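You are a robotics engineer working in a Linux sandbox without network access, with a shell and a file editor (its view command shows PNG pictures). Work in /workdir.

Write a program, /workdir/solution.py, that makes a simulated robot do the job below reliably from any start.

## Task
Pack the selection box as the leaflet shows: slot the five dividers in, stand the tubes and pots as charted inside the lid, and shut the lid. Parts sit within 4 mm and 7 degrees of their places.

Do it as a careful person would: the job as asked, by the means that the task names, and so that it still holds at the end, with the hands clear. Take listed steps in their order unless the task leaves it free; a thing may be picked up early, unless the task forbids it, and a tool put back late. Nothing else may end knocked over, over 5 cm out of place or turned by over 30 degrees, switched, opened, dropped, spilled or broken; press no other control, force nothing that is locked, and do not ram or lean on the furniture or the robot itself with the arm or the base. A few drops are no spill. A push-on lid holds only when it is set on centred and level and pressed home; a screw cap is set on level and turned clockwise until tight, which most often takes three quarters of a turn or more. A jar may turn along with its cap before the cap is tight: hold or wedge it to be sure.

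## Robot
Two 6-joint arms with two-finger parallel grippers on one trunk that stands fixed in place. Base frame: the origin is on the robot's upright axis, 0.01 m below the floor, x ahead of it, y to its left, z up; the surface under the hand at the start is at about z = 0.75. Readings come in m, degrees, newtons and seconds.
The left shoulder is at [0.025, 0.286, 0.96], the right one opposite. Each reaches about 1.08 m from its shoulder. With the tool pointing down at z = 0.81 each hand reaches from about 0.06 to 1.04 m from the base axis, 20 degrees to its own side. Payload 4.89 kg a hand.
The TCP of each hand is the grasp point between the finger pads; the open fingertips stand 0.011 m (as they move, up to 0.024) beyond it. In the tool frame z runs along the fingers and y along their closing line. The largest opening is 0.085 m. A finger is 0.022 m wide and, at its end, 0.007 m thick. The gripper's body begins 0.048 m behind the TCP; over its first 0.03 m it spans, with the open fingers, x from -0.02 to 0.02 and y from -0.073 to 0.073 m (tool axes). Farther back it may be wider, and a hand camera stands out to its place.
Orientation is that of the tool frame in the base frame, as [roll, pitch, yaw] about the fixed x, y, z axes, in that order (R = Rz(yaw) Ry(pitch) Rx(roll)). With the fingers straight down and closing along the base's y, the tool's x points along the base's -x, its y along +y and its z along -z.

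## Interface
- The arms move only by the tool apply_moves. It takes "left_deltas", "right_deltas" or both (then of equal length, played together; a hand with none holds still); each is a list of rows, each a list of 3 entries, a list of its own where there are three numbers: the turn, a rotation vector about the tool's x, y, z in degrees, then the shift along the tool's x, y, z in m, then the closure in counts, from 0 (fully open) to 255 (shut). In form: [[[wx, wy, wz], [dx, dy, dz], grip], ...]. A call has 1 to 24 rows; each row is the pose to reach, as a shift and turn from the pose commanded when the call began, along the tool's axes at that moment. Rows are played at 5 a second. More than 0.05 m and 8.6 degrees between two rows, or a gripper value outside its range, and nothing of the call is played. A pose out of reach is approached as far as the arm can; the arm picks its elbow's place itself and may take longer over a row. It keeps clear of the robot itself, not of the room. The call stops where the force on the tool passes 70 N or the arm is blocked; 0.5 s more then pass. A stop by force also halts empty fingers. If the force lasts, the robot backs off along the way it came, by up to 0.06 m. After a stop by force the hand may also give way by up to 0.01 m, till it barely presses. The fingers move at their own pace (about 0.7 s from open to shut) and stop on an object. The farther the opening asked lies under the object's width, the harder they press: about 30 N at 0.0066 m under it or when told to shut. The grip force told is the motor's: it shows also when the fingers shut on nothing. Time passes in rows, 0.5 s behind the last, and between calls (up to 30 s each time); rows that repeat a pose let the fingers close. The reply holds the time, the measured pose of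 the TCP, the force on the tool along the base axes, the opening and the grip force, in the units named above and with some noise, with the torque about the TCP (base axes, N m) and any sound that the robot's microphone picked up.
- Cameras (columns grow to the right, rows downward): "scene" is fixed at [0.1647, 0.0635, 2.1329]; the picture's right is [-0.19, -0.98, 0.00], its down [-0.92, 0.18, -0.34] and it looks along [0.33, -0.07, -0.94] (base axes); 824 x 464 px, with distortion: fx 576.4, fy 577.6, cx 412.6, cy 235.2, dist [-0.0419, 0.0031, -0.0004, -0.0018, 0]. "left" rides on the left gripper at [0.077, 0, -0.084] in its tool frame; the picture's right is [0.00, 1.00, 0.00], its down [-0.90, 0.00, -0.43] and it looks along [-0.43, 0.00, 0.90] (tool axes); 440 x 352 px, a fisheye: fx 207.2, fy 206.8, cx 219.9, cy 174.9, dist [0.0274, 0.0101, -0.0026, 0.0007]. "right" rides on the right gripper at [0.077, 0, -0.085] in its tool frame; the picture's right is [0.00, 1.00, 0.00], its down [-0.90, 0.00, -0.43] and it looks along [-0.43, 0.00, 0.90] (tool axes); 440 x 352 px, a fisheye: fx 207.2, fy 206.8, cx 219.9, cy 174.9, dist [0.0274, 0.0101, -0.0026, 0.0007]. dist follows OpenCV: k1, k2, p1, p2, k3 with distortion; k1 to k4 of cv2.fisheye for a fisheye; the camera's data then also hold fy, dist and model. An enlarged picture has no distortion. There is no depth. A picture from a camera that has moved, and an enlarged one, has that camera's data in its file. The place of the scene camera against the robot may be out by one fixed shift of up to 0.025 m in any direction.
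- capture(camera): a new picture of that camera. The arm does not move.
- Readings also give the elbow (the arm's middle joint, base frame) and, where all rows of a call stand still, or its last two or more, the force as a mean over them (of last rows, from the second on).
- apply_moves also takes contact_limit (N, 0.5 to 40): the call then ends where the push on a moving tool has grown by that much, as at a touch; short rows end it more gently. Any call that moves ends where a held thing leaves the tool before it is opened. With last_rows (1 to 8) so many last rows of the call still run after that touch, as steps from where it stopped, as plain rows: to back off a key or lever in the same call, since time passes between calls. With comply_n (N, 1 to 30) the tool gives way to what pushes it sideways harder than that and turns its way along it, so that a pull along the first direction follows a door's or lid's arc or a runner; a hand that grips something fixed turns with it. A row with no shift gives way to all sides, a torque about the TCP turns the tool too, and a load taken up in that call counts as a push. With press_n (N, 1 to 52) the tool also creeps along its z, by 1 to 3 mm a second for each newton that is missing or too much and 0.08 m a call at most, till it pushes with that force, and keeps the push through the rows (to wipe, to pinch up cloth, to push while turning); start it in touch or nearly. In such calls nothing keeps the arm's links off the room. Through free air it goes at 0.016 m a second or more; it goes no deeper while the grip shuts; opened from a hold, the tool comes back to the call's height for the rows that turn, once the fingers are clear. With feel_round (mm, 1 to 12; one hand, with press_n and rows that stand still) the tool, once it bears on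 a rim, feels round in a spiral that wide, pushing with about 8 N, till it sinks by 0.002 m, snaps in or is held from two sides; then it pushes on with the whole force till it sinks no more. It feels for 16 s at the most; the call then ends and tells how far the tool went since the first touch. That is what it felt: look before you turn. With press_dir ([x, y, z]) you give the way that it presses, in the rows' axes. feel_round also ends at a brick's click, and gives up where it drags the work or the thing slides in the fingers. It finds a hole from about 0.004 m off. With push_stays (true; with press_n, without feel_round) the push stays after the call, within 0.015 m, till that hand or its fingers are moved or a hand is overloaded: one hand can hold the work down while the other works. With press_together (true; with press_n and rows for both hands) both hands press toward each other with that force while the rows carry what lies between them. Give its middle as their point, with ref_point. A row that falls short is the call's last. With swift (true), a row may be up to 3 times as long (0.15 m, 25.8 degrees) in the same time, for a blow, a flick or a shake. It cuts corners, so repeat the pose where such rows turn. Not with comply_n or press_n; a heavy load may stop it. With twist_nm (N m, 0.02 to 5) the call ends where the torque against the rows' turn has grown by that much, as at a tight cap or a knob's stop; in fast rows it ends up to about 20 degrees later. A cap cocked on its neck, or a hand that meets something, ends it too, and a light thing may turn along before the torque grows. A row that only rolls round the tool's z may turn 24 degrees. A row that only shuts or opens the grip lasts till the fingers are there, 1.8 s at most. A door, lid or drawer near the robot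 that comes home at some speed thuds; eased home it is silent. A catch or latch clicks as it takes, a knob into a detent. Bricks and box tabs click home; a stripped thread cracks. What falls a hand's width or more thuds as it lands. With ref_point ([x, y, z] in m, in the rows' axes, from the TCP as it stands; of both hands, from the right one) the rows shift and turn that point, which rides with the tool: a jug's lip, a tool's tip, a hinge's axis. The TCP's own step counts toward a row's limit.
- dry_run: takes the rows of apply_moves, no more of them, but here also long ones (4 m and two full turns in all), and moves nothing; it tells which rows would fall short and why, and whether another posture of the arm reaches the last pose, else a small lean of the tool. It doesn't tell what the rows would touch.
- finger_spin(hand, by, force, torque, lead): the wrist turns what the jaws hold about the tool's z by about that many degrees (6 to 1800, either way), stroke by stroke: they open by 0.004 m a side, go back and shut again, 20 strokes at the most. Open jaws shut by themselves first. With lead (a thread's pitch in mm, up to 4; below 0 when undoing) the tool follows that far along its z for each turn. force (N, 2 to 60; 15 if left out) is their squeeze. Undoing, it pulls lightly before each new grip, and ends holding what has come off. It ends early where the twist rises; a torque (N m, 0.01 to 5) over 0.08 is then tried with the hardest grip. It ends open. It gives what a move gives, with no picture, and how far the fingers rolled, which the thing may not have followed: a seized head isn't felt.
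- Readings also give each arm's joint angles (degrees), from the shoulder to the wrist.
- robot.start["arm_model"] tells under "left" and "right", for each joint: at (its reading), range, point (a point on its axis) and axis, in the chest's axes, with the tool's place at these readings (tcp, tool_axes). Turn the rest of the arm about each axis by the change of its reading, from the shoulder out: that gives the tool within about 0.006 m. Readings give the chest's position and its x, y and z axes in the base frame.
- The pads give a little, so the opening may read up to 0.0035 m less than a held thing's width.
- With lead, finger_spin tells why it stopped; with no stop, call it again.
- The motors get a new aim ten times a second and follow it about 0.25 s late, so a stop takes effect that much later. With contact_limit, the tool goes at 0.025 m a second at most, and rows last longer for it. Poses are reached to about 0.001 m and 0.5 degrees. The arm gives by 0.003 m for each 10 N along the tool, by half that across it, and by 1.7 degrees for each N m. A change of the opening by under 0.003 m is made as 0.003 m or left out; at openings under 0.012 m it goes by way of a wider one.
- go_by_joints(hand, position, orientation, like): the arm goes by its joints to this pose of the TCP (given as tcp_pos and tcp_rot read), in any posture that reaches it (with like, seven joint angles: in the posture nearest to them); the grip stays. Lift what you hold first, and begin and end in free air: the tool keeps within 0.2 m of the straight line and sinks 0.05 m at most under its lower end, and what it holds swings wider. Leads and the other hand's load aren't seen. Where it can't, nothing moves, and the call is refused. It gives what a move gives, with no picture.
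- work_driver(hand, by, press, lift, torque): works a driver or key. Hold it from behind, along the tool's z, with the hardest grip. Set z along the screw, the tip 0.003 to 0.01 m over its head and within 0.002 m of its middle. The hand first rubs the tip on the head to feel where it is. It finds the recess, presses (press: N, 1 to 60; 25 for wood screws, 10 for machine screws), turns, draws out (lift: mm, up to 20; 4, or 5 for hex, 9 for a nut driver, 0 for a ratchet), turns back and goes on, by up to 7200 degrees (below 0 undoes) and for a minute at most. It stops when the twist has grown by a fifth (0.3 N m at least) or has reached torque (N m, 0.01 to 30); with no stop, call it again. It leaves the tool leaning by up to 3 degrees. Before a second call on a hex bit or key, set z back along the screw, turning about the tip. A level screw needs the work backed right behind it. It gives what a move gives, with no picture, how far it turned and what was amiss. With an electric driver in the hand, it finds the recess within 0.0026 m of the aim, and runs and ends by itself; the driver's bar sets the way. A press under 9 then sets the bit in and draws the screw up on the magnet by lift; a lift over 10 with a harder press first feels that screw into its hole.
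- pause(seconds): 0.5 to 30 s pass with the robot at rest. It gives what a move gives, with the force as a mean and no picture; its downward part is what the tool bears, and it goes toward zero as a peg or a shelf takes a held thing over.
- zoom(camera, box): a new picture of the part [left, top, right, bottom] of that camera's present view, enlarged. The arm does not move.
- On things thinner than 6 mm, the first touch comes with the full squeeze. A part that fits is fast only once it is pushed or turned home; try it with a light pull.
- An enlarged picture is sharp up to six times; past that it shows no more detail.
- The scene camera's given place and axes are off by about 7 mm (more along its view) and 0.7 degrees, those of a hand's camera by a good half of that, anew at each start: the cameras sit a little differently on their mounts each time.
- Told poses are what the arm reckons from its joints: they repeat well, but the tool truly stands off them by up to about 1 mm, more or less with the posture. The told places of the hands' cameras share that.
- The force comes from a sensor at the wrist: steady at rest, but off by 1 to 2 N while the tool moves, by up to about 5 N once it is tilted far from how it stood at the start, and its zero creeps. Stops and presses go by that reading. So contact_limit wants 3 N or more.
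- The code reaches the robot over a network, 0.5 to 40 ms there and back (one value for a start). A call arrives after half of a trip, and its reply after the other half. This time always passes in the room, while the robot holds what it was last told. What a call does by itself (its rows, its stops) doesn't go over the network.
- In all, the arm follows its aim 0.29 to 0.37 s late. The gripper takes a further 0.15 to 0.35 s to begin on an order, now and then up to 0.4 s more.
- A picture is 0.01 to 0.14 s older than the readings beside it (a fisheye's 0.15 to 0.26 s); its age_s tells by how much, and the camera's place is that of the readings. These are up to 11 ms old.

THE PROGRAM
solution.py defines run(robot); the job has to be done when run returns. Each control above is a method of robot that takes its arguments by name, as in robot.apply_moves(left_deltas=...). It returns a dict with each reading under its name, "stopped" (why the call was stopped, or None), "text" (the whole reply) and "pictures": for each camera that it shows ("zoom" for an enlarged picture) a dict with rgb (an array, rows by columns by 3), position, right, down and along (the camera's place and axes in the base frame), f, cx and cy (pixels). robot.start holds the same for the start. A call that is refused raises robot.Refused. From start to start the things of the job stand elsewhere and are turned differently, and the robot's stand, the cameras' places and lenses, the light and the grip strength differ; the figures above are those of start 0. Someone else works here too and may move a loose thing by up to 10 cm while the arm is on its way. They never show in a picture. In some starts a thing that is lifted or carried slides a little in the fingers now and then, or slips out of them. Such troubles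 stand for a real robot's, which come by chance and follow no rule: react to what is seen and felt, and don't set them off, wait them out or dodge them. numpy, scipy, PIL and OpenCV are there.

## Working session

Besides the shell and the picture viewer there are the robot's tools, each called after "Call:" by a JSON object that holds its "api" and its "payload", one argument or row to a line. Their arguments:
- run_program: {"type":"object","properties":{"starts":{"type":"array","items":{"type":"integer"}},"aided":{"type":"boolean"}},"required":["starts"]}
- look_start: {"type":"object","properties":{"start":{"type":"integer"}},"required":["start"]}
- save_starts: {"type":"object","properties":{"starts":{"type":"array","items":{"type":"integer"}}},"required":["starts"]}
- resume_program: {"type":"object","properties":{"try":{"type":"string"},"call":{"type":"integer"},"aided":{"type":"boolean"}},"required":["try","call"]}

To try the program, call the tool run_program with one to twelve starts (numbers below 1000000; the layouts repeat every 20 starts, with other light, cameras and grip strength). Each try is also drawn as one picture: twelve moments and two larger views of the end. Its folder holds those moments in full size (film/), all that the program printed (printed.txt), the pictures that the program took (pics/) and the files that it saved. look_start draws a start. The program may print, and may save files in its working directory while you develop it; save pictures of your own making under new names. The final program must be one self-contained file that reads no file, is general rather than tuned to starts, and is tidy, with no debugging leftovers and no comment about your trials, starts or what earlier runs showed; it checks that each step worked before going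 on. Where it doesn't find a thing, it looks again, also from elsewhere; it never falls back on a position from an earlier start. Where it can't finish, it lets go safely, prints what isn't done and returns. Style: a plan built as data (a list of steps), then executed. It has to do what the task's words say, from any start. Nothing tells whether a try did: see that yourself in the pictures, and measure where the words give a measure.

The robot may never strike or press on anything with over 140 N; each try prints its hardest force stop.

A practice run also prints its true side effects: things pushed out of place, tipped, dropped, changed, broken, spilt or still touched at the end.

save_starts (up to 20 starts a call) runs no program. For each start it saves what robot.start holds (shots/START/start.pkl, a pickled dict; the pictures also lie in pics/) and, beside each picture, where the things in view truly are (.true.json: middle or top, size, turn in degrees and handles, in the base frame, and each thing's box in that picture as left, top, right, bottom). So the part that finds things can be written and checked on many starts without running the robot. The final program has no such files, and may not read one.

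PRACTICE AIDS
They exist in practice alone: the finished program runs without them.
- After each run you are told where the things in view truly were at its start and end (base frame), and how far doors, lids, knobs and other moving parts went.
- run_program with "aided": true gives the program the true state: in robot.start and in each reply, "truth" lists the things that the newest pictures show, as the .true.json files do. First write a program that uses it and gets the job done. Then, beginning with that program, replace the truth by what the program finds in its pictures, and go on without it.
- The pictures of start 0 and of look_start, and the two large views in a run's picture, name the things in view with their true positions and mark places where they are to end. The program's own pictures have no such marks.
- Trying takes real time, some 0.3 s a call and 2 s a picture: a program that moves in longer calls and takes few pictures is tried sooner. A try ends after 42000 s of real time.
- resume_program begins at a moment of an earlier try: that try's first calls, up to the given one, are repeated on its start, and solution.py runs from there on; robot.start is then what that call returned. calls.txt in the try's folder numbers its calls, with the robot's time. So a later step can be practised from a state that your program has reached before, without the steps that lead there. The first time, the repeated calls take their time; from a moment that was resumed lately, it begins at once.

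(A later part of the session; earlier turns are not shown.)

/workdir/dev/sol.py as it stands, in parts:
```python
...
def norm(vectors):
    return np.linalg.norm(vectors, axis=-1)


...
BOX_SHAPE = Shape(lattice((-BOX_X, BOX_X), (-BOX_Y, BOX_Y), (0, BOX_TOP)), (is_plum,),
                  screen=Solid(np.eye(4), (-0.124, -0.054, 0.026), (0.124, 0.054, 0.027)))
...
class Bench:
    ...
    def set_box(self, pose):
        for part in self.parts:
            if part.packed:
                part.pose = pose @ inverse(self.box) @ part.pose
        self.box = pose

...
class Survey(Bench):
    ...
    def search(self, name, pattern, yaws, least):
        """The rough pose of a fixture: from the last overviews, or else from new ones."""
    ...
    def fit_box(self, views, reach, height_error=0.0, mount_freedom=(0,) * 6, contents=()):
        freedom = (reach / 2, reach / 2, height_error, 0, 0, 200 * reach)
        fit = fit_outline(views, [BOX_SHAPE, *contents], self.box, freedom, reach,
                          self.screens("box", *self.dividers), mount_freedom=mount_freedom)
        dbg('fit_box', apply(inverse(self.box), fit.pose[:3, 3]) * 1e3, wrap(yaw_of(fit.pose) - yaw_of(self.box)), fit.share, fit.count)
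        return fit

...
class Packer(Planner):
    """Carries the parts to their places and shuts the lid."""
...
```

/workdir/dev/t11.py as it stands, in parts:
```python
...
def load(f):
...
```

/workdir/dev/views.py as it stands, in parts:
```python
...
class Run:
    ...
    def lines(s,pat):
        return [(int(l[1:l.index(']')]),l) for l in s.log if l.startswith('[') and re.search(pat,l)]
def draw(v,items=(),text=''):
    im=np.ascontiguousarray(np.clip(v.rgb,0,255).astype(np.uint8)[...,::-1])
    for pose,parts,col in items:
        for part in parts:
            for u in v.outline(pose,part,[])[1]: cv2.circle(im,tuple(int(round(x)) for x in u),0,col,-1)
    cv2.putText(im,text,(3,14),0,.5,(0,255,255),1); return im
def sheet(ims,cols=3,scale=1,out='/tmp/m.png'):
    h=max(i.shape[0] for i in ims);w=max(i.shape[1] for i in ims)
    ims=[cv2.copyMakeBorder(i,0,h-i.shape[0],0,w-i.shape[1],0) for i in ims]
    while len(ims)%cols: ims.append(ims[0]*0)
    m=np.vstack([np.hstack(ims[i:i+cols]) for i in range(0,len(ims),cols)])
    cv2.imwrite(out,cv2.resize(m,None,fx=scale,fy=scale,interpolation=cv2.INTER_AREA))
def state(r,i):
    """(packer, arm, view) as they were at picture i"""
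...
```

Call:
{"api": "run_program", "payload": {
  "starts": [203,131,133,134,135,136,138,139],
  "aided": true
}}

```text
start 203: the program ran to its end; ended at 702 s after 423 calls; force stops 0; side effects: none; picture: runs/028_start203/film.png
truly, at the start (base frame, m): selection box middle [0.627, -0.108, 0.761], turned 3.0 degrees; long divider middle [0.664, 0.139, 0.767], turned -64.0 degrees; short divider middle [0.554, 0.153, 0.767], turned 26.0 degrees; short divider middle [0.572, 0.116, 0.767], turned 26.0 degrees; short divider middle [0.591, 0.08, 0.767], turned 26.0 degrees; short divider middle [0.609, 0.043, 0.767], turned 26.0 degrees; green straw tube middle [0.57, -0.193, 0.767], turned -89.0 degrees; purple straw tube middle [0.764, 0.091, 0.767], turned 180.0 degrees; red straw tube middle [0.834, -0.294, 0.767], turned -168.0 degrees; orange straw tube middle [0.788, -0.206, 0.767], turned -19.0 degrees; yellow straw tube middle [0.887, -0.048, 0.767], turned -90.0 degrees; red sherbet pot middle [0.648, -0.368, 0.766], turned 158.0 degrees; orange sherbet pot middle [0.68, -0.224, 0.766], turned -35.0 degrees; yellow sherbet pot middle [0.587, -0.312, 0.766], turned 95.0 degrees; green sherbet pot middle [0.794, -0.397, 0.766], turned 162.0 degrees; purple sherbet pot middle [0.855, -0.174, 0.766], turned -115.0 degrees
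truly, at the end (base frame, m): selection box middle [0.628, -0.107, 0.761], turned 2.0 degrees; long divider middle [0.628, -0.106, 0.763], turned 2.0 degrees; short divider middle [0.558, -0.109, 0.763], turned 92.0 degrees; short divider middle [0.604, -0.107, 0.763], turned 93.0 degrees; short divider middle [0.651, -0.105, 0.763], turned 92.0 degrees; short divider middle [0.698, -0.103, 0.763], turned 92.0 degrees; green straw tube middle [0.534, -0.088, 0.771], turned -86.0 degrees; purple straw tube middle [0.581, -0.085, 0.771], turned -178.0 degrees; red straw tube middle [0.627, -0.083, 0.771], turned -166.0 degrees; orange straw tube middle [0.674, -0.079, 0.771], turned -17.0 degrees; yellow straw tube middle [0.721, -0.079, 0.771], turned -84.0 degrees; red sherbet pot middle [0.536, -0.133, 0.77], turned 160.0 degrees; orange sherbet pot middle [0.582, -0.131, 0.77], turned -34.0 degrees; yellow sherbet pot middle [0.628, -0.13, 0.77], turned 97.0 degrees; green sherbet pot middle [0.677, -0.129, 0.77], turned 165.0 degrees
The box is packed and shut.

start 131: the program ran to its end; ended at 752 s after 426 calls; force stops 0; side effects: none; picture: runs/028_start131/film.png
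truly, at the start (base frame, m): selection box middle [0.773, 0.111, 0.755], turned -90.0 degrees; long divider middle [0.856, 0.36, 0.761], turned -77.0 degrees; short divider middle [0.753, 0.401, 0.761], turned 13.0 degrees; short divider middle [0.762, 0.361, 0.761], turned 13.0 degrees; short divider middle [0.771, 0.321, 0.761], turned 13.0 degrees; short divider middle [0.78, 0.28, 0.761], turned 13.0 degrees; green straw tube middle [0.929, -0.093, 0.761], turned -53.0 degrees; purple straw tube middle [0.941, 0.188, 0.761], turned 14.0 degrees; red straw tube middle [0.836, -0.082, 0.761], turned 72.0 degrees; orange straw tube middle [0.648, -0.048, 0.761], turned 116.0 degrees; yellow straw tube middle [1.009, -0.117, 0.761], turned -9.0 degrees; red sherbet pot middle [0.901, 0.13, 0.76], turned -136.0 degrees; orange sherbet pot middle [0.748, -0.082, 0.76], turned 51.0 degrees; yellow sherbet pot middle [0.898, -0.015, 0.76], turned -98.0 degrees; green sherbet pot middle [0.667, 0.041, 0.76], turned 133.0 degrees; purple sherbet pot middle [0.594, -0.185, 0.76], turned -56.0 degrees
truly, at the end (base frame, m): selection box middle [0.772, 0.114, 0.755], turned -90.0 degrees; long divider middle [0.773, 0.114, 0.757], turned -90.0 degrees; short divider middle [0.773, 0.091, 0.757], turned 0.0 degrees; short divider middle [0.773, 0.044, 0.757], turned 0.0 degrees; orange straw tube middle [0.796, 0.067, 0.765], turned 116.0 degrees; orange sherbet pot middle [0.75, 0.161, 0.764], turned 52.0 degrees; green sherbet pot middle [0.749, 0.067, 0.764], turned 132.0 degrees; purple sherbet pot middle [0.749, 0.021, 0.764], turned -55.0 degrees
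The box is packed and shut.

start 133: the program ran to its end; ended at 1397 s after 744 calls; force stops 0; side effects: none; picture: runs/028_start133/film.png
truly, at the start (base frame, m): selection box middle [0.81, -0.246, 0.762], turned 83.0 degrees; long divider middle [0.902, 0.038, 0.768], turned -125.0 degrees; short divider middle [0.863, 0.142, 0.768], turned -35.0 degrees; short divider middle [0.839, 0.108, 0.768], turned -35.0 degrees; short divider middle [0.815, 0.075, 0.768], turned -35.0 degrees; short divider middle [0.791, 0.041, 0.768], turned -35.0 degrees; green straw tube middle [0.76, -0.44, 0.768], turned 163.0 degrees; purple straw tube middle [0.497, -0.233, 0.768], turned 32.0 degrees; red straw tube middle [0.446, -0.433, 0.768], turned 106.0 degrees; orange straw tube middle [0.47, -0.366, 0.768], turned 156.0 degrees; yellow straw tube middle [0.706, -0.486, 0.768], turned 59.0 degrees; red sherbet pot middle [0.635, -0.268, 0.768], turned -47.0 degrees; orange sherbet pot middle [0.692, -0.188, 0.768], turned 8.0 degrees; yellow sherbet pot middle [0.659, -0.351, 0.768], turned -77.0 degrees; green sherbet pot middle [0.827, -0.428, 0.768], turned -65.0 degrees; purple sherbet pot middle [0.61, -0.08, 0.768], turned 161.0 degrees
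truly, at the end (base frame, m): selection box middle [0.811, -0.248, 0.762], turned 83.0 degrees; long divider middle [0.811, -0.248, 0.764], turned -97.0 degrees; short divider middle [0.82, -0.178, 0.764], turned -7.0 degrees; short divider middle [0.802, -0.319, 0.764], turned 173.0 degrees; short divider middle [0.808, -0.272, 0.764], turned -7.0 degrees; short divider middle [0.814, -0.226, 0.764], turned -7.0 degrees; green straw tube middle [0.777, -0.338, 0.772], turned 156.0 degrees; purple straw tube middle [0.783, -0.292, 0.772], turned 25.0 degrees; red straw tube middle [0.788, -0.246, 0.772], turned 100.0 degrees; orange straw tube middle [0.795, -0.2, 0.772], turned 148.0 degrees; yellow straw tube middle [0.799, -0.153, 0.772], turned 53.0 degrees; red sherbet pot middle [0.822, -0.345, 0.772], turned -54.0 degrees; orange sherbet pot middle [0.828, -0.298, 0.772], turned 46.0 degrees; yellow sherbet pot middle [0.835, -0.253, 0.772], turned -54.0 degrees; green sherbet pot middle [0.84, -0.205, 0.772], turned -74.0 degrees; purple sherbet pot middle [0.846, -0.159, 0.772], turned 154.0 degrees
slot in short divider 1: the fingers missed the short divider
slot in short divider 1: not to be seen: short divider
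fill cell 1 of the front row: the box is not where it seemed to be
The box is packed and shut.

start 134: the program ran to its end; ended at 686 s after 413 calls; force stops 0; side effects: none; picture: runs/028_start134/film.png
truly, at the start (base frame, m): selection box middle [0.649, -0.015, 0.759], turned -3.0 degrees; long divider middle [0.83, 0.171, 0.765], turned -79.0 degrees; short divider middle [0.728, 0.214, 0.765], turned 11.0 degrees; short divider middle [0.736, 0.174, 0.765], turned 11.0 degrees; short divider middle [0.744, 0.134, 0.765], turned 11.0 degrees; short divider middle [0.751, 0.093, 0.765], turned 11.0 degrees; green straw tube middle [0.533, -0.106, 0.765], turned -153.0 degrees; purple straw tube middle [0.697, -0.152, 0.765], turned 92.0 degrees; red straw tube middle [0.88, -0.039, 0.765], turned -15.0 degrees; orange straw tube middle [0.568, -0.319, 0.765], turned -160.0 degrees; yellow straw tube middle [0.641, -0.29, 0.765], turned 120.0 degrees; red sherbet pot middle [0.689, -0.234, 0.765], turned -132.0 degrees; orange sherbet pot middle [0.646, -0.364, 0.765], turned -148.0 degrees; yellow sherbet pot middle [0.923, -0.343, 0.765], turned -129.0 degrees; green sherbet pot middle [0.836, -0.289, 0.765], turned -28.0 degrees; purple sherbet pot middle [0.798, -0.416, 0.765], turned 105.0 degrees
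truly, at the end (base frame, m): selection box middle [0.649, -0.015, 0.759], turned -2.0 degrees; long divider middle [0.649, -0.015, 0.761], turned -2.0 degrees; short divider middle [0.579, -0.012, 0.761], turned 87.0 degrees; short divider middle [0.625, -0.014, 0.761], turned 88.0 degrees; short divider middle [0.673, -0.015, 0.761], turned -93.0 degrees; short divider middle [0.72, -0.017, 0.761], turned -93.0 degrees; green straw tube middle [0.556, 0.012, 0.769], turned -156.0 degrees; purple straw tube middle [0.603, 0.01, 0.769], turned 89.0 degrees; orange straw tube middle [0.696, 0.006, 0.769], turned -163.0 degrees; yellow straw tube middle [0.743, 0.004, 0.769], turned 118.0 degrees; red sherbet pot middle [0.555, -0.034, 0.769], turned -135.0 degrees; orange sherbet pot middle [0.6, -0.036, 0.769], turned -150.0 degrees; yellow sherbet pot middle [0.649, -0.039, 0.769], turned -131.0 degrees; green sherbet pot middle [0.694, -0.04, 0.769], turned -30.0 degrees; purple sherbet pot middle [0.741, -0.042, 0.769], turned 104.0 degrees
The box is packed and shut.

start 135: the program ran to its end; ended at 696 s after 405 calls; force stops 0; side effects: none; picture: runs/028_start135/film.png
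truly, at the start (base frame, m): selection box middle [0.773, -0.093, 0.766], turned 82.0 degrees; long divider middle [0.882, 0.214, 0.772], turned -83.0 degrees; short divider middle [0.783, 0.264, 0.772], turned 7.0 degrees; short divider middle [0.788, 0.224, 0.772], turned 7.0 degrees; short divider middle [0.793, 0.183, 0.772], turned 7.0 degrees; short divider middle [0.798, 0.142, 0.772], turned 7.0 degrees; green straw tube middle [0.6, -0.007, 0.772], turned -152.0 degrees; purple straw tube middle [0.813, -0.36, 0.772], turned -10.0 degrees; red straw tube middle [0.898, -0.051, 0.772], turned 38.0 degrees; orange straw tube middle [0.938, -0.298, 0.772], turned -27.0 degrees; yellow straw tube middle [0.777, -0.265, 0.772], turned 68.0 degrees; red sherbet pot middle [0.897, -0.191, 0.771], turned -12.0 degrees; orange sherbet pot middle [0.559, -0.155, 0.771], turned -2.0 degrees; yellow sherbet pot middle [0.877, -0.357, 0.771], turned 119.0 degrees; green sherbet pot middle [0.598, -0.242, 0.771], turned -95.0 degrees; purple sherbet pot middle [0.643, -0.158, 0.771], turned -76.0 degrees
truly, at the end (base frame, m): selection box middle [0.774, -0.093, 0.766], turned 82.0 degrees; long divider middle [0.774, -0.093, 0.768], turned -97.0 degrees; short divider middle [0.765, -0.163, 0.768], turned -7.0 degrees; short divider middle [0.771, -0.116, 0.768], turned -8.0 degrees; short divider middle [0.776, -0.07, 0.768], turned -8.0 degrees; short divider middle [0.783, -0.024, 0.768], turned -8.0 degrees; green straw tube middle [0.738, -0.182, 0.776], turned -144.0 degrees; purple straw tube middle [0.744, -0.137, 0.776], turned -17.0 degrees; orange straw tube middle [0.757, -0.044, 0.776], turned -34.0 degrees; yellow straw tube middle [0.762,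 0.003, 0.776], turned 60.0 degrees; red sherbet pot middle [0.786, -0.189, 0.775], turned -4.0 degrees; orange sherbet pot middle [0.792, -0.143, 0.775], turned -10.0 degrees; yellow sherbet pot middle [0.797, -0.097, 0.775], turned 111.0 degrees; green sherbet pot middle [0.804, -0.05, 0.775], turned -88.0 degrees; purple sherbet pot middle [0.81, -0.004, 0.775], turned -114.0 degrees
The box is packed and shut.

start 136: the program ran to its end; ended at 682 s after 409 calls; force stops 0; side effects: none; picture: runs/028_start136/film.png
truly, at the start (base frame, m): selection box middle [0.708, 0.041, 0.756], turned 98.0 degrees; long divider middle [0.666, 0.311, 0.762], turned -88.0 degrees; short divider middle [0.572, 0.369, 0.762], turned 2.0 degrees; short divider middle [0.574, 0.328, 0.762], turned 2.0 degrees; short divider middle [0.575, 0.287, 0.762], turned 2.0 degrees; short divider middle [0.577, 0.246, 0.762], turned 2.0 degrees; green straw tube middle [0.447, -0.198, 0.762], turned -104.0 degrees; purple straw tube middle [0.821, -0.078, 0.762], turned -37.0 degrees; red straw tube middle [0.62, -0.331, 0.762], turned 52.0 degrees; orange straw tube middle [0.56, 0.065, 0.762], turned 37.0 degrees; yellow straw tube middle [0.757, -0.207, 0.762], turned 52.0 degrees; red sherbet pot middle [0.618, -0.224, 0.761], turned -173.0 degrees; orange sherbet pot middle [0.58, -0.099, 0.761], turned -136.0 degrees; yellow sherbet pot middle [0.819, -0.206, 0.761], turned -92.0 degrees; green sherbet pot middle [0.832, -0.009, 0.761], turned -16.0 degrees; purple sherbet pot middle [0.819, -0.139, 0.761], turned 49.0 degrees
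truly, at the end (base frame, m): selection box middle [0.707, 0.041, 0.756], turned 98.0 degrees; long divider middle [0.707, 0.041, 0.758], turned -82.0 degrees; short divider middle [0.716, -0.028, 0.758], turned 8.0 degrees; short divider middle [0.71, 0.018, 0.758], turned 8.0 degrees; short divider middle [0.703, 0.064, 0.758], turned 8.0 degrees; short divider middle [0.697, 0.111, 0.758], turned 8.0 degrees; green straw tube middle [0.696, -0.055, 0.766], turned -110.0 degrees; purple straw tube middle [0.691, -0.009, 0.766], turned -44.0 degrees; red straw tube middle [0.684, 0.038, 0.766], turned 45.0 degrees; orange straw tube middle [0.678, 0.084, 0.766], turned 59.0 degrees; yellow straw tube middle [0.671, 0.131, 0.766], turned 60.0 degrees; red sherbet pot middle [0.743, -0.048, 0.765], turned 180.0 degrees; orange sherbet pot middle [0.737, -0.002, 0.765], turned -113.0 degrees; yellow sherbet pot middle [0.73, 0.045, 0.765], turned -84.0 degrees; green sherbet pot middle [0.723, 0.091, 0.765], turned -22.0 degrees; purple sherbet pot middle [0.718, 0.137, 0.765], turned 40.0 degrees
The box is packed and shut.

start 138: the program ran to its end; ended at 433 s after 251 calls; force stops 0; side effects: none; picture: runs/028_start138/film.png
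truly, at the start (base frame, m): selection box middle [0.723, 0.232, 0.76], turned -82.0 degrees; long divider middle [0.744, 0.489, 0.766], turned -109.0 degrees; short divider middle [0.678, 0.577, 0.766], turned -19.0 degrees; short divider middle [0.664, 0.539, 0.766], turned -19.0 degrees; short divider middle [0.651, 0.5, 0.766], turned -19.0 degrees; short divider middle [0.637, 0.461, 0.766], turned -19.0 degrees; green straw tube middle [0.577, -0.03, 0.766], turned 15.0 degrees; red straw tube middle [0.9, 0.057, 0.766], turned 26.0 degrees; orange straw tube middle [1.058, 0.114, 0.766], turned -136.0 degrees; yellow straw tube middle [0.604, 0.248, 0.766], turned 12.0 degrees; red sherbet pot middle [0.665, -0.014, 0.766], turned -100.0 degrees; orange sherbet pot middle [0.822, 0.005, 0.766], turned -146.0 degrees; yellow sherbet pot middle [0.802, 0.074, 0.766], turned 75.0 degrees; green sherbet pot middle [0.577, 0.182, 0.766], turned 90.0 degrees; purple sherbet pot middle [0.859, -0.07, 0.766], turned -13.0 degrees; divider holder middle [0.686, 0.51, 0.752], turned -109.0 degrees
truly, at the end (base frame, m): selection box middle [0.724, 0.233, 0.76], turned -82.0 degrees; long divider middle [0.724, 0.233, 0.762], turned -82.0 degrees; short divider middle [0.714, 0.303, 0.762], turned 8.0 degrees; short divider middle [0.721, 0.256, 0.762], turned 8.0 degrees; short divider middle [0.727, 0.21, 0.762], turned 8.0 degrees; short divider middle [0.734, 0.163, 0.762], turned 8.0 degrees; green straw tube middle [0.733, 0.329, 0.77], turned 8.0 degrees; purple straw tube middle [0.74, 0.282, 0.77], turned 49.0 degrees; red straw tube middle [0.747, 0.236, 0.77], turned 18.0 degrees; orange straw tube middle [1.058, 0.114, 0.766], turned -136.0 degrees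; yellow straw tube middle [0.604, 0.248, 0.766], turned 12.0 degrees; red sherbet pot middle [0.665, -0.014, 0.766], turned -100.0 degrees; orange sherbet pot middle [0.822, 0.005, 0.766], turned -146.0 degrees; yellow sherbet pot middle [0.802, 0.074, 0.766], turned 75.0 degrees; green sherbet pot middle [0.577, 0.182, 0.766], turned 90.0 degrees; purple sherbet pot middle [0.859, -0.07, 0.766], turned -13.0 degrees
truly, parts that move: selection box lid turns from 0 (shut) to 112 (open) degrees: 112 at the start, 112 to 112.7 on the way, 112.7 at the end
fill cell 4 of the back row: no hand can get at the orange tube
fill cell 4 of the back row: no hand can get at the orange tube
fill cell 4 of the back row: no hand can get at the orange tube
fill cell 4 of the back row: no hand can get at the orange tube
Not done: fill cell 4 of the back row; fill cell 5 of the back row; fill cell 1 of the front row; fill cell 2 of the front row; fill cell 3 of the front row; fill cell 4 of the front row; fill cell 5 of the front row; check the packing; shut the lid

start 139: the program ran to its end; ended at 759 s after 447 calls; force stops 0; side effects: none; picture: runs/028_start139/film.png
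truly, at the start (base frame, m): selection box middle [0.635, -0.1, 0.751], turned -92.0 degrees; long divider middle [0.704, 0.176, 0.757], turned -73.0 degrees; short divider middle [0.598, 0.208, 0.757], turned 17.0 degrees; short divider middle [0.61, 0.169, 0.757], turned 17.0 degrees; short divider middle [0.622, 0.129, 0.757], turned 17.0 degrees; short divider middle [0.634, 0.09, 0.757], turned 17.0 degrees; green straw tube middle [0.74, -0.388, 0.757], turned 122.0 degrees; purple straw tube middle [0.746, -0.002, 0.757], turned 11.0 degrees; red straw tube middle [0.537, -0.046, 0.757], turned 140.0 degrees; orange straw tube middle [0.425, -0.26, 0.757], turned -73.0 degrees; red sherbet pot middle [0.659, -0.331, 0.757], turned 58.0 degrees; orange sherbet pot middle [0.596, -0.37, 0.757], turned -27.0 degrees; yellow sherbet pot middle [0.532, -0.228, 0.757], turned -10.0 degrees; green sherbet pot middle [0.579, -0.293, 0.757], turned -106.0 degrees; purple sherbet pot middle [0.805, -0.213, 0.757], turned 40.0 degrees; powder hopper middle [0.673, -0.535, 0.773], turned 0.0 degrees
truly, at the end (base frame, m): selection box middle [0.636, -0.1, 0.751], turned -92.0 degrees; long divider middle [0.636, -0.099, 0.753], turned -92.0 degrees; short divider middle [0.638, -0.029, 0.753], turned -1.0 degrees; short divider middle [0.637, -0.076, 0.753], turned -2.0 degrees; short divider middle [0.636, -0.122, 0.753], turned -2.0 degrees; short divider middle [0.634, -0.169, 0.753], turned -2.0 degrees; green straw tube middle [0.663, -0.007, 0.761], turned 119.0 degrees; purple straw tube middle [0.662, -0.053, 0.761], turned -155.0 degrees; red straw tube middle [0.66, -0.1, 0.761], turned 138.0 degrees; orange straw tube middle [0.659, -0.147, 0.761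], turned -75.0 degrees; red sherbet pot middle [0.615, -0.005, 0.761], turned 56.0 degrees; orange sherbet pot middle [0.615, -0.052, 0.761], turned -29.0 degrees; yellow sherbet pot middle [0.613, -0.099, 0.761], turned -11.0 degrees; green sherbet pot middle [0.611, -0.146, 0.761], turned -107.0 degrees; purple sherbet pot middle [0.611, -0.191, 0.761], turned 37.0 degrees; teal t-shirt middle [0.596, 0.613, 0.737], its own corners (two of the hem, then the upper outer ends) [[0.335, 0.433, 0.737], [0.338, 0.798, 0.738], [0.725, 0.887, 0.738], [0.721, 0.338, 0.738]], the middle of its top edge [0.82, 0.612, 0.737], 100% lying open
truly, parts that move: selection box lid turns from 0 (shut) to 112 (open) degrees: 112 at the start, -0 to 112.8 on the way, -0 at the end
The box is packed and shut.
```

```bash
cd /workdir && python3 dev/ev.py runs/028_* ; for d in runs/028_*; do grep -h "pressed\|in_slot" $d/log.txt | cut -d' ' -f3- | tr '\n' '|'; echo; done
```

```text
== runs/028_start131
  363 in_hand yellow pot [-2.6252  0.2412  1.152 ] 0.1695 0.8784 65 was [-1.9  0.8  0.2] tilt 0 TRUE [ 0.8  0.6 -0.9] tilt 0
  426 cpu 42
== runs/028_start133
  77 BOX MOVED?
  87 seat [ 0.1385  0.1586 24.469 ] 0.0025
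  92 BOX MOVED?
  99 pressed 1.554 0.0131
  102 BOX MOVED?
  114 ASIDE short divider [ 0.6943 -0.0357  0.7466] 35 35
  136 FAIL slot in short divider 1 the fingers missed the short divider
  148 LOCATE short divider -7.279 19.03 TRUE [-52.9  26.6  -6.4] tilt 0
  158 LOCATE short divider 22.64 30.9 TRUE [-40.4  13.4 -15.2] tilt 90
  171 LOCATE short divider 21.34 81.62 TRUE [ 24.1 -97.1 -57.1] tilt 90
  184 LOCATE short divider 1230 90.72 TRUE [150.3   6.  333.3] tilt 90
  198 LOCATE short divider 46.98 107.1 TRUE [19.  -9.5 39. ] tilt 90
  211 LOCATE short divider 381.8 118.4 TRUE [-150.2  -24.4 -176.4] tilt 90
  220 LOCATE short divider 0 151.1 TRUE [-278.7   61.1  -78.1] tilt 90
  232 LOCATE short divider 10.19 133.2 TRUE [ 51.9  -6.  -15.4] tilt 0
  244 LOCATE short divider 873.9 79.96 TRUE [  67.6   58.4 -323. ] tilt 90
  253 LOCATE short divider 887.9 84.71 TRUE [224.6 -16.1 380.7] tilt 90
  269 LOCATE short divider 854.4 94.9 TRUE [-169.7   20.2  356.1] tilt 90
  279 LOCATE short divider 1079 109.6 TRUE [419.5  49.3 226.6] tilt 90
  301 LOCATE short divider 663.9 97.35 TRUE [325.5  38.2 295.7] tilt 90
  313 LOCATE short divider 163.2 130.8 TRUE [-1.2 -5.8  3.6] tilt 90
  324 LOCATE short divider 220 147.1 TRUE [-80.1 184.1 134.5] tilt 90
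  337 LOCATE short divider 780.2 78.7 TRUE [ 221.9   -7.2 -346.8] tilt 90
  347 LOCATE short divider 1228 74.8 TRUE [ 444.    -7.  -280.9] tilt 0
  347 FAIL slot in short divider 1 not to be seen: short divider
  360 LOCATE short divider 221.5 122 TRUE [ -3.  -10.7   7.3] tilt 90
  370 LOCATE short divider 364.1 86.42 TRUE [ 0.8  0.9 -4.8] tilt 90
  391 BOX MOVED?
  398 pressed 1.617 0.0127
  422 pressed 1.976 0.0127
  440 seat [ 0.1012  0.7221 17.5925] 0.0025
  463 HANDOVER left [ 0.58   -0.17    0.8256] [0.0239 0.     0.0376]
  482 BOX MOVED?
  489 in_hand short divider [ 0.4874 -0.0546 -0.2393] 0.0244 0.8788 87 was [ 0.2 -0.2 -4. ] tilt 3 TRUE [-0.3 -0.2 -3.7] tilt 3
  492 seat [0.259  0.1876 6.7837] 0.0025
  511 BOX MOVED?
  623 FAIL fill cell 1 of the front row the box is not where it seemed to be
  661 in_hand orange pot [-2.6954  0.4615  2.4635] 0.3921 1 76 was [-3.  -0.3  0.7] tilt 0 TRUE [-0.5 -0.7 -1.7] tilt 0
  744 cpu 185
== runs/028_start134
  103 seat [ 0.356  -0.5306  4.552 ] 0.0024
  413 cpu 30.71
== runs/028_start135
  227 MOVED red tube
  306 PLACED red pot [ 0.5 -2.6  0.1] tilt 0 True
  405 cpu 35.48
== runs/028_start136
  409 cpu 35.92
== runs/028_start138
  250 FAIL fill cell 4 of the back row no hand can get at the orange tube
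  250 FAIL fill cell 4 of the back row no hand can get at the orange tube
  250 FAIL fill cell 4 of the back row no hand can get at the orange tube
  250 FAIL fill cell 4 of the back row no hand can get at the orange tube
  251 cpu 47
== runs/028_start139
  413 PLACED purple pot [ 1.  -3.3  0.6] tilt 0 False
  447 cpu 43.89
== runs/028_start203
  174 HANDOVER left [0.82   0.01   0.8251] [-0.0299  0.      0.0382]
  182 in_hand short divider [-1.2391 -0.4837 -2.8968] 1.353 0.9438 168 was [-0.8  0.3  0. ] tilt 16 TRUE [0.  0.8 2.9] tilt 16
  194 in_hand short divider [ 0.411  -0.1583  0.1556] 0.1258 0.9495 94 was [-0.4  0.7  3.5] tilt 1 TRUE [-0.8  0.9  3.3] tilt 1
  288 MOVED yellow tube
  423 cpu 37.89
0.1039 0.0128|40 1|0.3383 0.0128|40 1|0.3866 0.0128|40 1|0.2866 0.0128|40 1|-0.008762 0.0128|40 1|40 0.975|40 1|40 1|40 1|23 1|
1.554 0.0131|40 1|1.617 0.0127|40 1|1.976 0.0127|40 1|1.145 0.0127|40 1|1.296 0.0127|40 1|40 1|40 1|24 1|40 1|40 1|
0.2249 0.0128|34 1|0.3177 0.0128|40 1|0.2539 0.0128|40 1|0.01888 0.0128|40 1|-0.0335 0.0128|40 1|40 1|40 1|40 1|40 1|40 1|
0.1297 0.0131|40 1|-0.01326 0.0128|40 1|0.2977 0.0131|40 1|-0.08473 0.0128|40 1|0.01884 0.0128|40 1|40 1|24 1|40 1|40 1|40 1|
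-0.07092 0.0129|40 0.95|-0.2947 0.0129|40 1|-0.1532 0.0129|40 1|-0.3449 0.0129|40 1|-0.5449 0.0129|40 1|40 1|40 1|40 1|40 1|40 1|
-0.3828 0.0129|40 0.975|-0.09393 0.0129|40 1|-0.09565 0.0129|40 1|0.03353 0.0129|40 1|-0.08278 0.0129|40 1|
0.201 0.0128|40 1|0.6663 0.0128|40 1|0.8652 0.0128|40 1|0.5013 0.0128|40 1|0.2805 0.0128|40 1|40 1|40 1|40 1|40 1|40 1|
-0.5435 0.013|40 1|-0.3117 0.013|40 1|-0.6005 0.013|40 1|-0.6198 0.013|40 1|-0.5436 0.013|40 1|40 1|40 1|40 1|40 1|23 1|
```

```bash
cd /workdir && grep -v "cand\|chart" runs/028_start133/log.txt | cut -c1-170 | awk -F'[][]' '$2<150' | head -120
```

```text
[0] search leaflet [ 0.952 -0.246] -16 0.8151
[5] leaflet [ 0.948 -0.246] -16 0.9875
[5] search box [ 0.82  -0.246] 84 0.7631
[8] fit_box [-2.4311  8.7339  5.3586] -0.9397 1 98
[8] fit_box [0.0012 0.1769 0.2829] -0.01192 1 160
[8] fit_box [ 0.1256  7.663  -1.7963] -0.959 0.449 44
[8] fit_box [-0.0004  1.9361  8.246 ] 0.01109 0.5813 93
[8] fit_box [ 0.108   6.437  -1.5092] -0.9265 0.449 44
[8] fit_box [0.0014 1.8269 7.915 ] -0.03987 0.575 92
[8] lid 113.9 0.9398 125
[23] fit_box [ 1.4889  0.516  -3.415 ] -0.1677 0.9564 483
[23] mount [ 1.2475 -0.8416  2.7011] [ 0.1329 -0.0065  0.1976] box [ 0.8106 -0.2459  0.7472] 82.88
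[42] fit_box [-0.5435  0.4575 -1.6454] 0.1232 0.9781 491
[42] mount [ 0.2326 -4.208   0.2637] [-0.453  -0.1438  0.1387] box [ 0.81   -0.2464  0.7456] 83
[42] search divider holder [0.848 0.074] 55 0.5158
[45] fit_holder 0.7063 113
[45] filled [np.float64(1.73), np.float64(2.03), np.float64(4.93), np.float64(1.93)]
[66] PLAN long divider right 1.033 tilt 7 w 0.0027 -0.0479 54.38 0.022 [0. 0. 0.]
[70] refit long divider [ 0.3042 -0.2163] 0.5375 86 TRUE [-0.4  0.2  0.8] tilt 0
[73] gripped False 0.0006306 0.0025 31.8
[77] fit_box [ 0.8382 -0.9412  0.    ] -0.1275 0.5323 33
[77] BOX MOVED?
[80] fit_box [ 0.1732 -0.4307  0.    ] -0.09805 0.871 135
[80] fit_box [-0.0235  0.0044  0.    ] -0.0107 0.8581 133
[80] fit_box [-0.0051 -0.3474  0.    ] -0.0328 0.5714 88
[80] fit_box [-0.0001 -0.0025  0.    ] -0.004483 0.5714 88
[80] fit_box [-0.0131 -0.4756  0.    ] -0.2286 0.5714 88
[80] fit_box [-0.0004 -0.0044  0.    ] 0.008739 0.5714 88
[80] lid 114.5 0.96 96
[80] fit_box [ 0.6976 -0.5258  0.    ] -0.02521 0.5323 33
[84] in_hand long divider [ 1.0713  0.0897 -0.3315] 0.1504 0.8966 104 was [0.7 0.  1.9] tilt 0 TRUE [-0.4 -0.   2.2] tilt 0
[87]    ! apply_moves stopped in row 8 (right hand): the force on the tool changed by as much as was asked; the  {}
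[87] seat [ 0.1385  0.1586 24.469 ] 0.0025
[88] seat [ 0.3385 -0.2414 -1.431 ] 0.0025
[92] fit_box [ 0.3831 -0.3891  0.    ] 0.1058 0.541 33
[92] BOX MOVED?
[95] fit_box [-0.2     0.1349  0.    ] 0.03161 0.8938 143
[95] fit_box [-0.0079  0.0034  0.    ] -0.005323 0.8938 143
[95] fit_box [-0.0029  0.1934  0.    ] 0.008597 0.5938 95
[95] fit_box [-0.0002 -0.0047  0.    ] -8.359e-05 0.5938 95
[95] fit_box [-40.1953   0.1349   0.    ] 0.03277 0.8938 143
[95] fit_box [-0.0124  0.0032  0.    ] -0.00631 0.8938 143
[95] lid 114.2 0.8056 116
[95] fit_box [ 0.5894 -0.5237  0.    ] 0.08187 0.541 33
[95] refit long divider [ 0.1244 -0.0154] 0.9323 124 TRUE [-0.5  0.4  0.4] tilt 0
[99] pressed 1.554 0.0131
[102] fit_box [ 0.6879 -0.125   0.    ] -0.09526 0.6562 42
[102] BOX MOVED?
[105] fit_box [-0.0145 -0.0027  0.    ] -0.002792 0.8875 142
[105] fit_box [-0.0067 -0.0057  0.    ] 0.002101 0.8938 143
[105] fit_box [-0.006  -0.0017  0.    ] 0.04381 0.5938 95
[105] fit_box [-0.0003 -0.0082  0.    ] -0.003754 0.5938 95
[105] fit_box [-40.0106  -0.0017   0.    ] -0.00317 0.8875 142
[105] fit_box [-0.0108 -0.0066  0.    ] 0.002417 0.8938 143
[105] lid 114.2 0.8621 125
[105] fit_box [ 0.709 -0.119  0.   ] -0.09615 0.6562 42
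[105] in_slot 40 1
[105] PLACED long divider [-0.5  0.3  0.4] tilt 0 True
[105] PLAN short divider left 0.8 tilt 0 w 0.0027 0.0301 -35.41 0.022 [0. 0. 0.]
[110] refit short divider [0.3376 0.4749] 0.8625 138 TRUE [0.4 0.8 0.8] tilt 0
[113] gripped False 0.0006754 0.0025 31.1
[114] ASIDE short divider [ 0.6943 -0.0357  0.7466] 35 35
[117] in_hand short divider [ 0.253   0.0221 -0.1268] 0.0505 0.5739 66 was [0.5 0.1 1.6] tilt 35 TRUE [0.2 0.1 1.8] tilt 35
[120]    ! apply_moves stopped in row 15 (left hand): the force on the tool changed by as much as was asked; the  {}
[120] seat [ 0.6406  0.09   -0.8915] 0.0025
[127] fit_box [0.9514 0.2723 0.    ] 0.01017 0.9938 159
[127] fit_box [0.0347 0.002  0.    ] -2.642e-05 0.9125 146
[127] fit_box [0.0029 0.263  0.    ] 0.05185 0.5813 93
[127] fit_box [0.0002 0.0005 0.    ] 0.006002 0.5813 93
[127] fit_box [-0.5698  0.2856  0.    ] -0.06667 0.5938 95
[127] fit_box [-0.4713  0.0076  0.    ] 0.008748 0.5875 94
[127] lid 114.5 0.875 105
[127] PLAN short divider left 3.687 tilt 35 w 0.0027 0.0301 -50.07 0.022 [0. 0. 0.]
[132] refit short divider [ 1.6851 -1.3413] 0.2375 38 TRUE [-2.3 10.2 -5.2] tilt 90
[134] gripped False 0.0004494 0 30.2
[136] FAIL slot in short divider 1 the fingers missed the short divider
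[139] patches short divider [[ 0.7015 -0.0257]
 [ 0.7771  0.1134]
 [ 0.7752 -0.2067]
 [ 0.9161  0.0445]
 [ 0.8356 -0.1808]]
[148] LOCATE short divider -7.279 19.03 TRUE [-52.9  26.6  -6.4] tilt 0
 [ 0.8423 -0.0066]
 [ 0.6948 -0.1736]
 [ 0.669  -0.3477]
 [ 0.7605 -0.5885]]
 [ 0.6981 -0.0306]]
 [ 0.7871  0.1292]
 [ 0.8164  0.0778]
 [ 0.843   0.1114]
 [ 0.912   0.0986]]
 [ 0.7826 -0.2418]]
 [ 0.2273 -0.1815]
 [ 0.4125  0.0699]]
 [ 0.771  -0.2428]
 [ 0.7011 -0.477 ]
 [ 0.8374 -0.3264]
 [ 0.7656 -0.5684]]
 [0.4473 0.2227]
 [0.5105 0.5218]]
 [ 0.296  -0.3621]
 [ 0.3487 -0.2168]
 [ 0.6448 -0.3526]
 [ 0.5507 -0.6386]]
 [ 0.7181 -0.0596]
 [ 0.777  -0.2448]
 [ 0.839  -0.286 ]
 [ 0.8502 -0.197 ]]
 [0.4817 0.4859]
 [0.4269 0.2697]]
 [ 0.7771  0.1127]
 [ 0.8074  0.0031]
 [ 0.9287  0.0575]]
```

```bash
cd /workdir && cat > /tmp/v.py <<'E'
import sys; sys.path.insert(0,'dev')
from views import *
r=Run(sys.argv[1]); ims=[]
print([i for i in r.idx if i<160])
for i in map(int,sys.argv[2:]):
    i=max(k for k in r.idx if k<=i)
    p,a,v=state(r,i)
    ims.append(cv2.resize(draw(v,[(p.box,[BOX_SHAPE],(0,255,0))] if p.box is not None else [],'%d %s %s'%(i,a.name,a.gains.round(2))),(420,420)))
sheet(ims,3)
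E
python3 /tmp/v.py runs/028_start133 20 40 77 92 128 148
```

```text
[5, 8, 11, 14, 17, 20, 23, 29, 32, 36, 39, 42, 45, 51, 54, 57, 60, 63, 66, 70, 77, 80, 84, 92, 95, 102, 105, 110, 117, 127, 132, 139, 142, 145, 148, 151, 155, 158]
```

View /tmp/m.png

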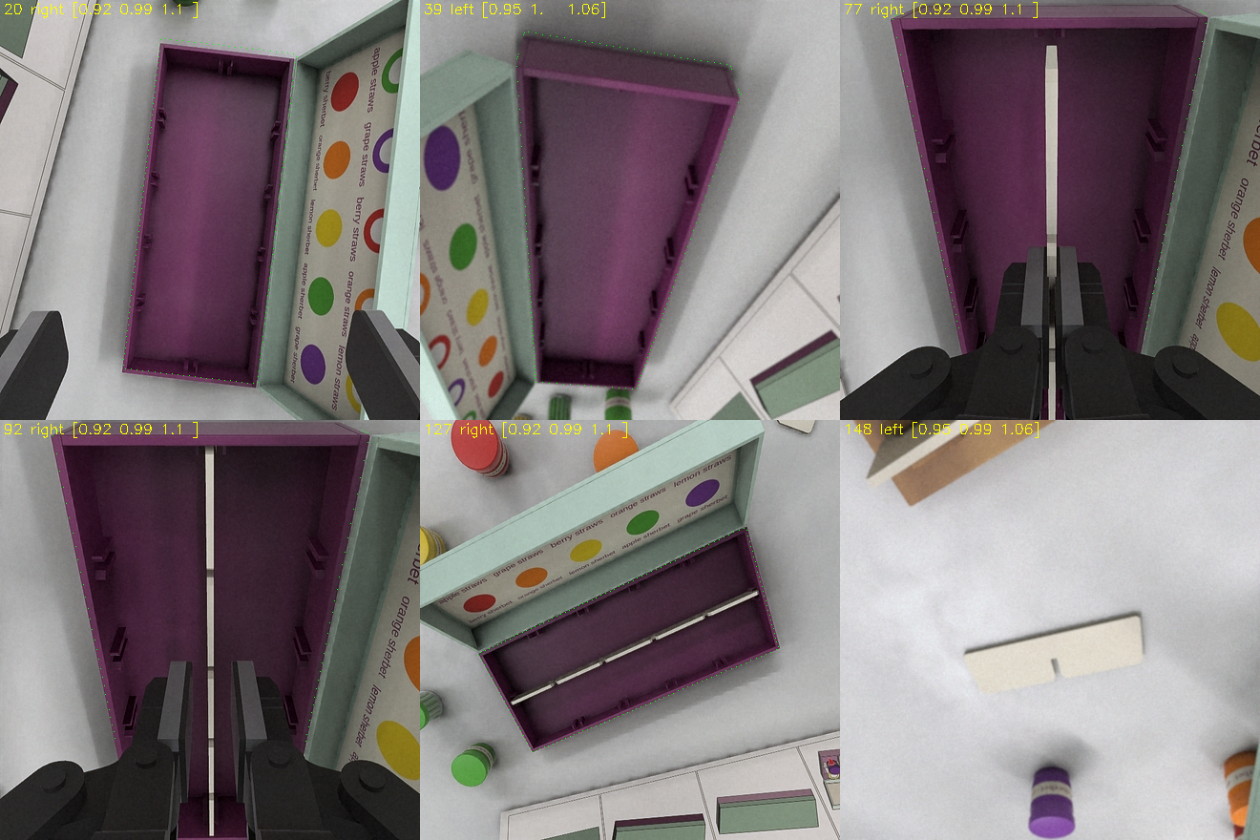

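```bash
cd /workdir && grep -v "cand\|chart" runs/028_start133/log.txt | grep '^\[[0-9]*\] ' | cut -c1-170 | awk -F'[][]' '$2>608 && $2<640'; grep -v "cand\|chart" runs/028_start139/log.txt | grep '^\[[0-9]*\] ' | cut -c1-170 | awk -F'[][]' '$2>392 && $2<416'; for d in runs/028_* runs/014_*; do grep -h mount $d/log.txt | sed 's/.*box \[//; s/\].*//' | awk '{printf "%s ", $3}'; echo -n "| "; done; python3 /tmp/v.py runs/028_start133 612 615 618 623 >/dev/null
```

```text
[611] search box [ 0.816 -0.194] 92 0.3088
[615] search box [ 0.84  -0.258] -88 0.2674
[619] search box [ 0.82  -0.146] 84 0.3621
[623] fit_box [ 4.3771 -3.0706  0.    ] -1.505 0.4183 64
[623] fit_box [0.109  0.0096 0.    ] 0.007967 0.3875 62
[623] fit_box [ 0.602  -1.9352  0.    ] -1.494 0.5329 81
[623] fit_box [ 0.1553 -0.0285  0.    ] 0.0681 0.5188 83
[623] fit_box [ 7.8687 -4.576   0.    ] -1.843 0.3007 46
[623] fit_box [-0.0621 -0.0306  0.    ] 0.0677 0.2812 45
[623] FAIL fill cell 1 of the front row the box is not where it seemed to be
[626] fit_box [0.8397 0.7891 0.    ] -0.02472 0.7723 78
[626] fit_box [-0.0777  0.5144  0.    ] 0.06856 0.7438 119
[626] fit_box [-13.0071   0.761    0.    ] 0.01397 0.593 51
[626] fit_box [-0.0363  0.3511  0.    ] 0.1937 0.5664 81
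[626] fit_box [-3.8445  0.8462  0.    ] 0.08108 0.5182 57
[626] fit_box [0.1068 0.3867 0.    ] 0.106 0.5374 79
[626] lid 115.5 0.8131 87
[626] PLAN red pot right 0.8 tilt 0 w 0.0326 -2.795e-18 0 0.0586 [0. 0. 0.]
[632] gripped False 0.0004086 0.0319 29.6
[636] fit_box [-0.65   -1.2513  0.    ] -0.01139 0.6847 228
[638] in_hand red pot [-1.0975 -0.0523  1.2531] 1.083 1 84 was [-1.9 -0.1  0.3] tilt 0 TRUE [-1.2 -0.  -1. ] tilt 0
[394] fit_box [0.7788 0.0665 0.    ] -0.09779 0.8487 129
[394] fit_box [-0.0088  0.0048  0.    ] -0.002696 0.8375 134
[394] fit_box [2.5101 0.1308 0.    ] -0.04384 0.5972 86
[394] fit_box [0.0071 0.008  0.    ] -0.004247 0.5658 86
[394] fit_box [-3.5574  0.0163  0.    ] -0.1416 0.5762 87
[394] fit_box [-0.2112  0.0047  0.    ] 0.0003736 0.55 88
[394] lid 113.6 0.7928 88
[394] PLAN purple pot right 1.107 tilt 0 w 0.0326 -2.795e-18 -45 0.0586 [0. 0. 0.]
[400] gripped False 0.0003584 0.0323 16.2
[404] fit_box [-1.2721 -1.6209  0.    ] 0.2266 0.592 148
[406] in_hand purple pot [-0.7192 -0.0354  1.1938] 0.6826 0.6905 58 was [-1.  -0.9  0.8] tilt 3 TRUE [-0.5 -0.9 -0.4] tilt 3
[409]    ! apply_moves stopped in row 15 (right hand): the force on the tool changed by as much as was asked; the {}
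[409] seat [ 0.3639 -0.2626  1.0935] 0.0319
[413] fit_box [0.3312 1.5678 0.    ] -0.1546 0.5719 171
[413] refit purple pot [-1.1234 -2.5353] 0.4673 50 TRUE [-1.6 -2.3  0.6] tilt 0
[413] PLACED purple pot [ 1.  -3.3  0.6] tilt 0 False
[413] PLAN purple pot right 2.425 tilt 8 w 0.0326 0.0001762 43.22 0.0586 [0. 0. 0.]
0.7392 0.7386 | 0.7472 0.7456 | 0.7436 0.7425 | 0.7494 0.7496 | 0.7392 0.7393 | 0.744 0.7442 | 0.7354 0.7351 | 0.7446 0.7451 | 0.7321 0.7322 | 0.7328 0.7332 | 0.7347 0.7347 | 0.7417 0.7421 | 0.7441 0.746 | 0.7455 0.7452 | 0.7387 0.7384 | 0.7443 0.7435 | 0.7406 0.74 | 0.7425 0.743 | 
```

View /tmp/m.png

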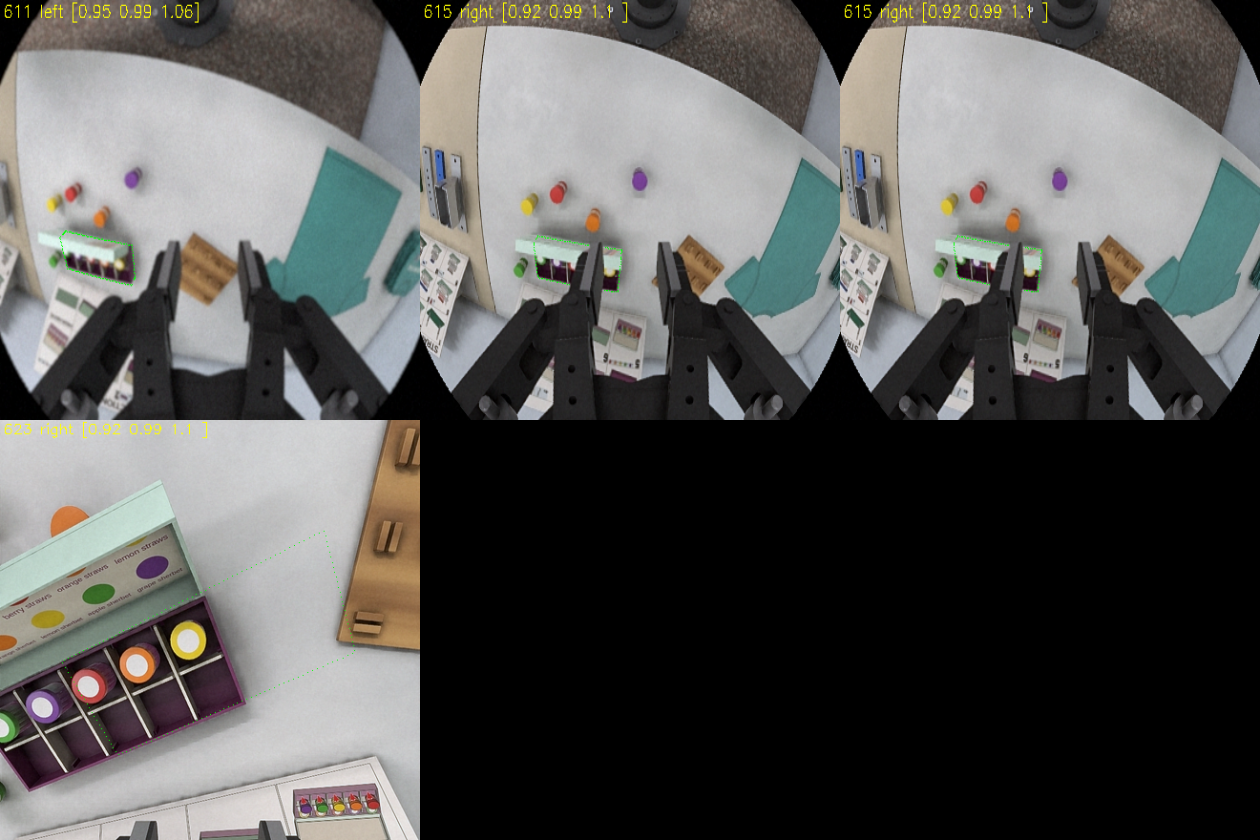

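```bash
cd /workdir && cat > dev/t14.py <<'E'
from views import *
sol.dbg=lambda *a:None
for d in sorted(glob.glob('runs/01[45]_*')+glob.glob('runs/028_*')):
    r=Run(d); r.snap=pickle.load(open(d+'/snap.pkl','rb')); r.packer=Packer(r.robot)
    zs={r.L[i][1]['camera']:float(re.search(r'box \[(.*?)\]',l)[1].split()[2]) for i,l in r.lines('mount')}
    out=[]
    for i,g in r.snap.items():
        if g['caller'][1]=='look_for_box' and i>45:
            p,a,v=state(r,i); s=[]
            for z in (p.box[2,3],zs[a.name]):
                b=p.box.copy(); b[2,3]=z; p.set_box(b)
                p.set_box(p.fit_box([v],.03).pose); s.append(p.fit_box([v],.008).share)
            out.append((round(s[0],2),round(s[1],2),i))
    e=[norm(np.fromstring(re.search(r'\] PLACED.*?\[(.*?)\]',l)[1],sep=' ')[:2]) for i,l in r.lines(r'PLACED.*\] tilt.*True')]
    print(d[5:],len(out),sorted(out)[:3],'max err',np.round(sorted(e)[-2:],1))
E
python3 dev/t14.py
```

```text
014_start101 7 [(0.94, 0.94, 283), (0.94, 0.94, 308), (0.94, 0.94, 388)] max err [1.3 1.5]
014_start103 4 [(0.9, 0.88, 382), (0.99, 0.99, 213), (1.0, 0.99, 156)] max err [1.6 2. ]
014_start106 2 [(0.89, 0.89, 335), (0.89, 0.9, 359)] max err [1.1 1.6]
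014_start107 4 [(0.76, 0.75, 284), (0.94, 0.94, 299), (0.97, 0.96, 373)] max err [0.9 1.3]
014_start108 1 [(0.86, 0.94, 367)] max err [1.2 1.2]
014_start110 5 [(0.73, 0.72, 371), (0.83, 0.83, 259), (0.88, 0.88, 220)] max err [2.1 2.5]
014_start111 7 [(0.93, 0.92, 321), (0.94, 0.94, 307), (0.94, 0.94, 372)] max err [1.3 1.4]
014_start114 5 [(0.86, 0.85, 388), (1.0, 1.0, 63), (1.0, 1.0, 112)] max err [1.9 2.1]
014_start118 6 [(0.15, 0.16, 254), (0.97, 0.97, 334), (0.99, 0.99, 190)] max err [1.7 2.3]
014_start119 4 [(0.88, 0.88, 380), (0.95, 0.94, 356), (0.95, 0.95, 252)] max err [0.9 2. ]
015_start0 2 [(0.94, 0.94, 445), (0.98, 0.98, 266)] max err [1.2 1.4]
015_start12 0 [] max err [0.5 0.6]
015_start2 0 [] max err [0.9 1. ]
015_start4 3 [(0.97, 0.97, 417), (1.0, 1.0, 136), (1.0, 1.0, 160)] max err [1.6 2.1]
015_start5 8 [(0.91, 0.95, 499), (0.95, 0.95, 452), (1.0, 1.0, 104)] max err [1.2 1.6]
015_start9 3 [(0.92, 0.93, 501), (0.93, 0.95, 596), (0.96, 0.95, 462)] max err [1.1 1.2]
028_start131 6 [(0.94, 0.96, 299), (0.96, 0.96, 348), (0.99, 0.98, 210)] max err [1.4 2. ]
028_start133 14 [(0.39, 0.42, 623), (0.69, 0.92, 607), (0.72, 0.96, 648)] max err [1.4 1.5]
028_start134 5 [(0.96, 0.89, 403), (0.99, 0.99, 115), (0.99, 0.99, 174)] max err [1.4 1.6]
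028_start135 4 [(0.89, 0.91, 369), (0.92, 0.92, 395), (0.93, 0.91, 347)] max err [1.9 2.6]
028_start136 3 [(0.91, 0.91, 396), (0.97, 0.97, 252), (0.97, 0.97, 313)] max err [1.4 1.6]
028_start138 2 [(1.0, 1.0, 206), (1.0, 1.0, 231)] max err [1.7 2.1]
028_start139 4 [(0.84, 0.88, 394), (0.86, 0.92, 438), (0.95, 0.95, 291)] max err [1.4 1.7]
028_start203 4 [(0.89, 0.88, 411), (0.98, 0.97, 228), (0.99, 0.99, 140)] max err [1.4 1.7]
```

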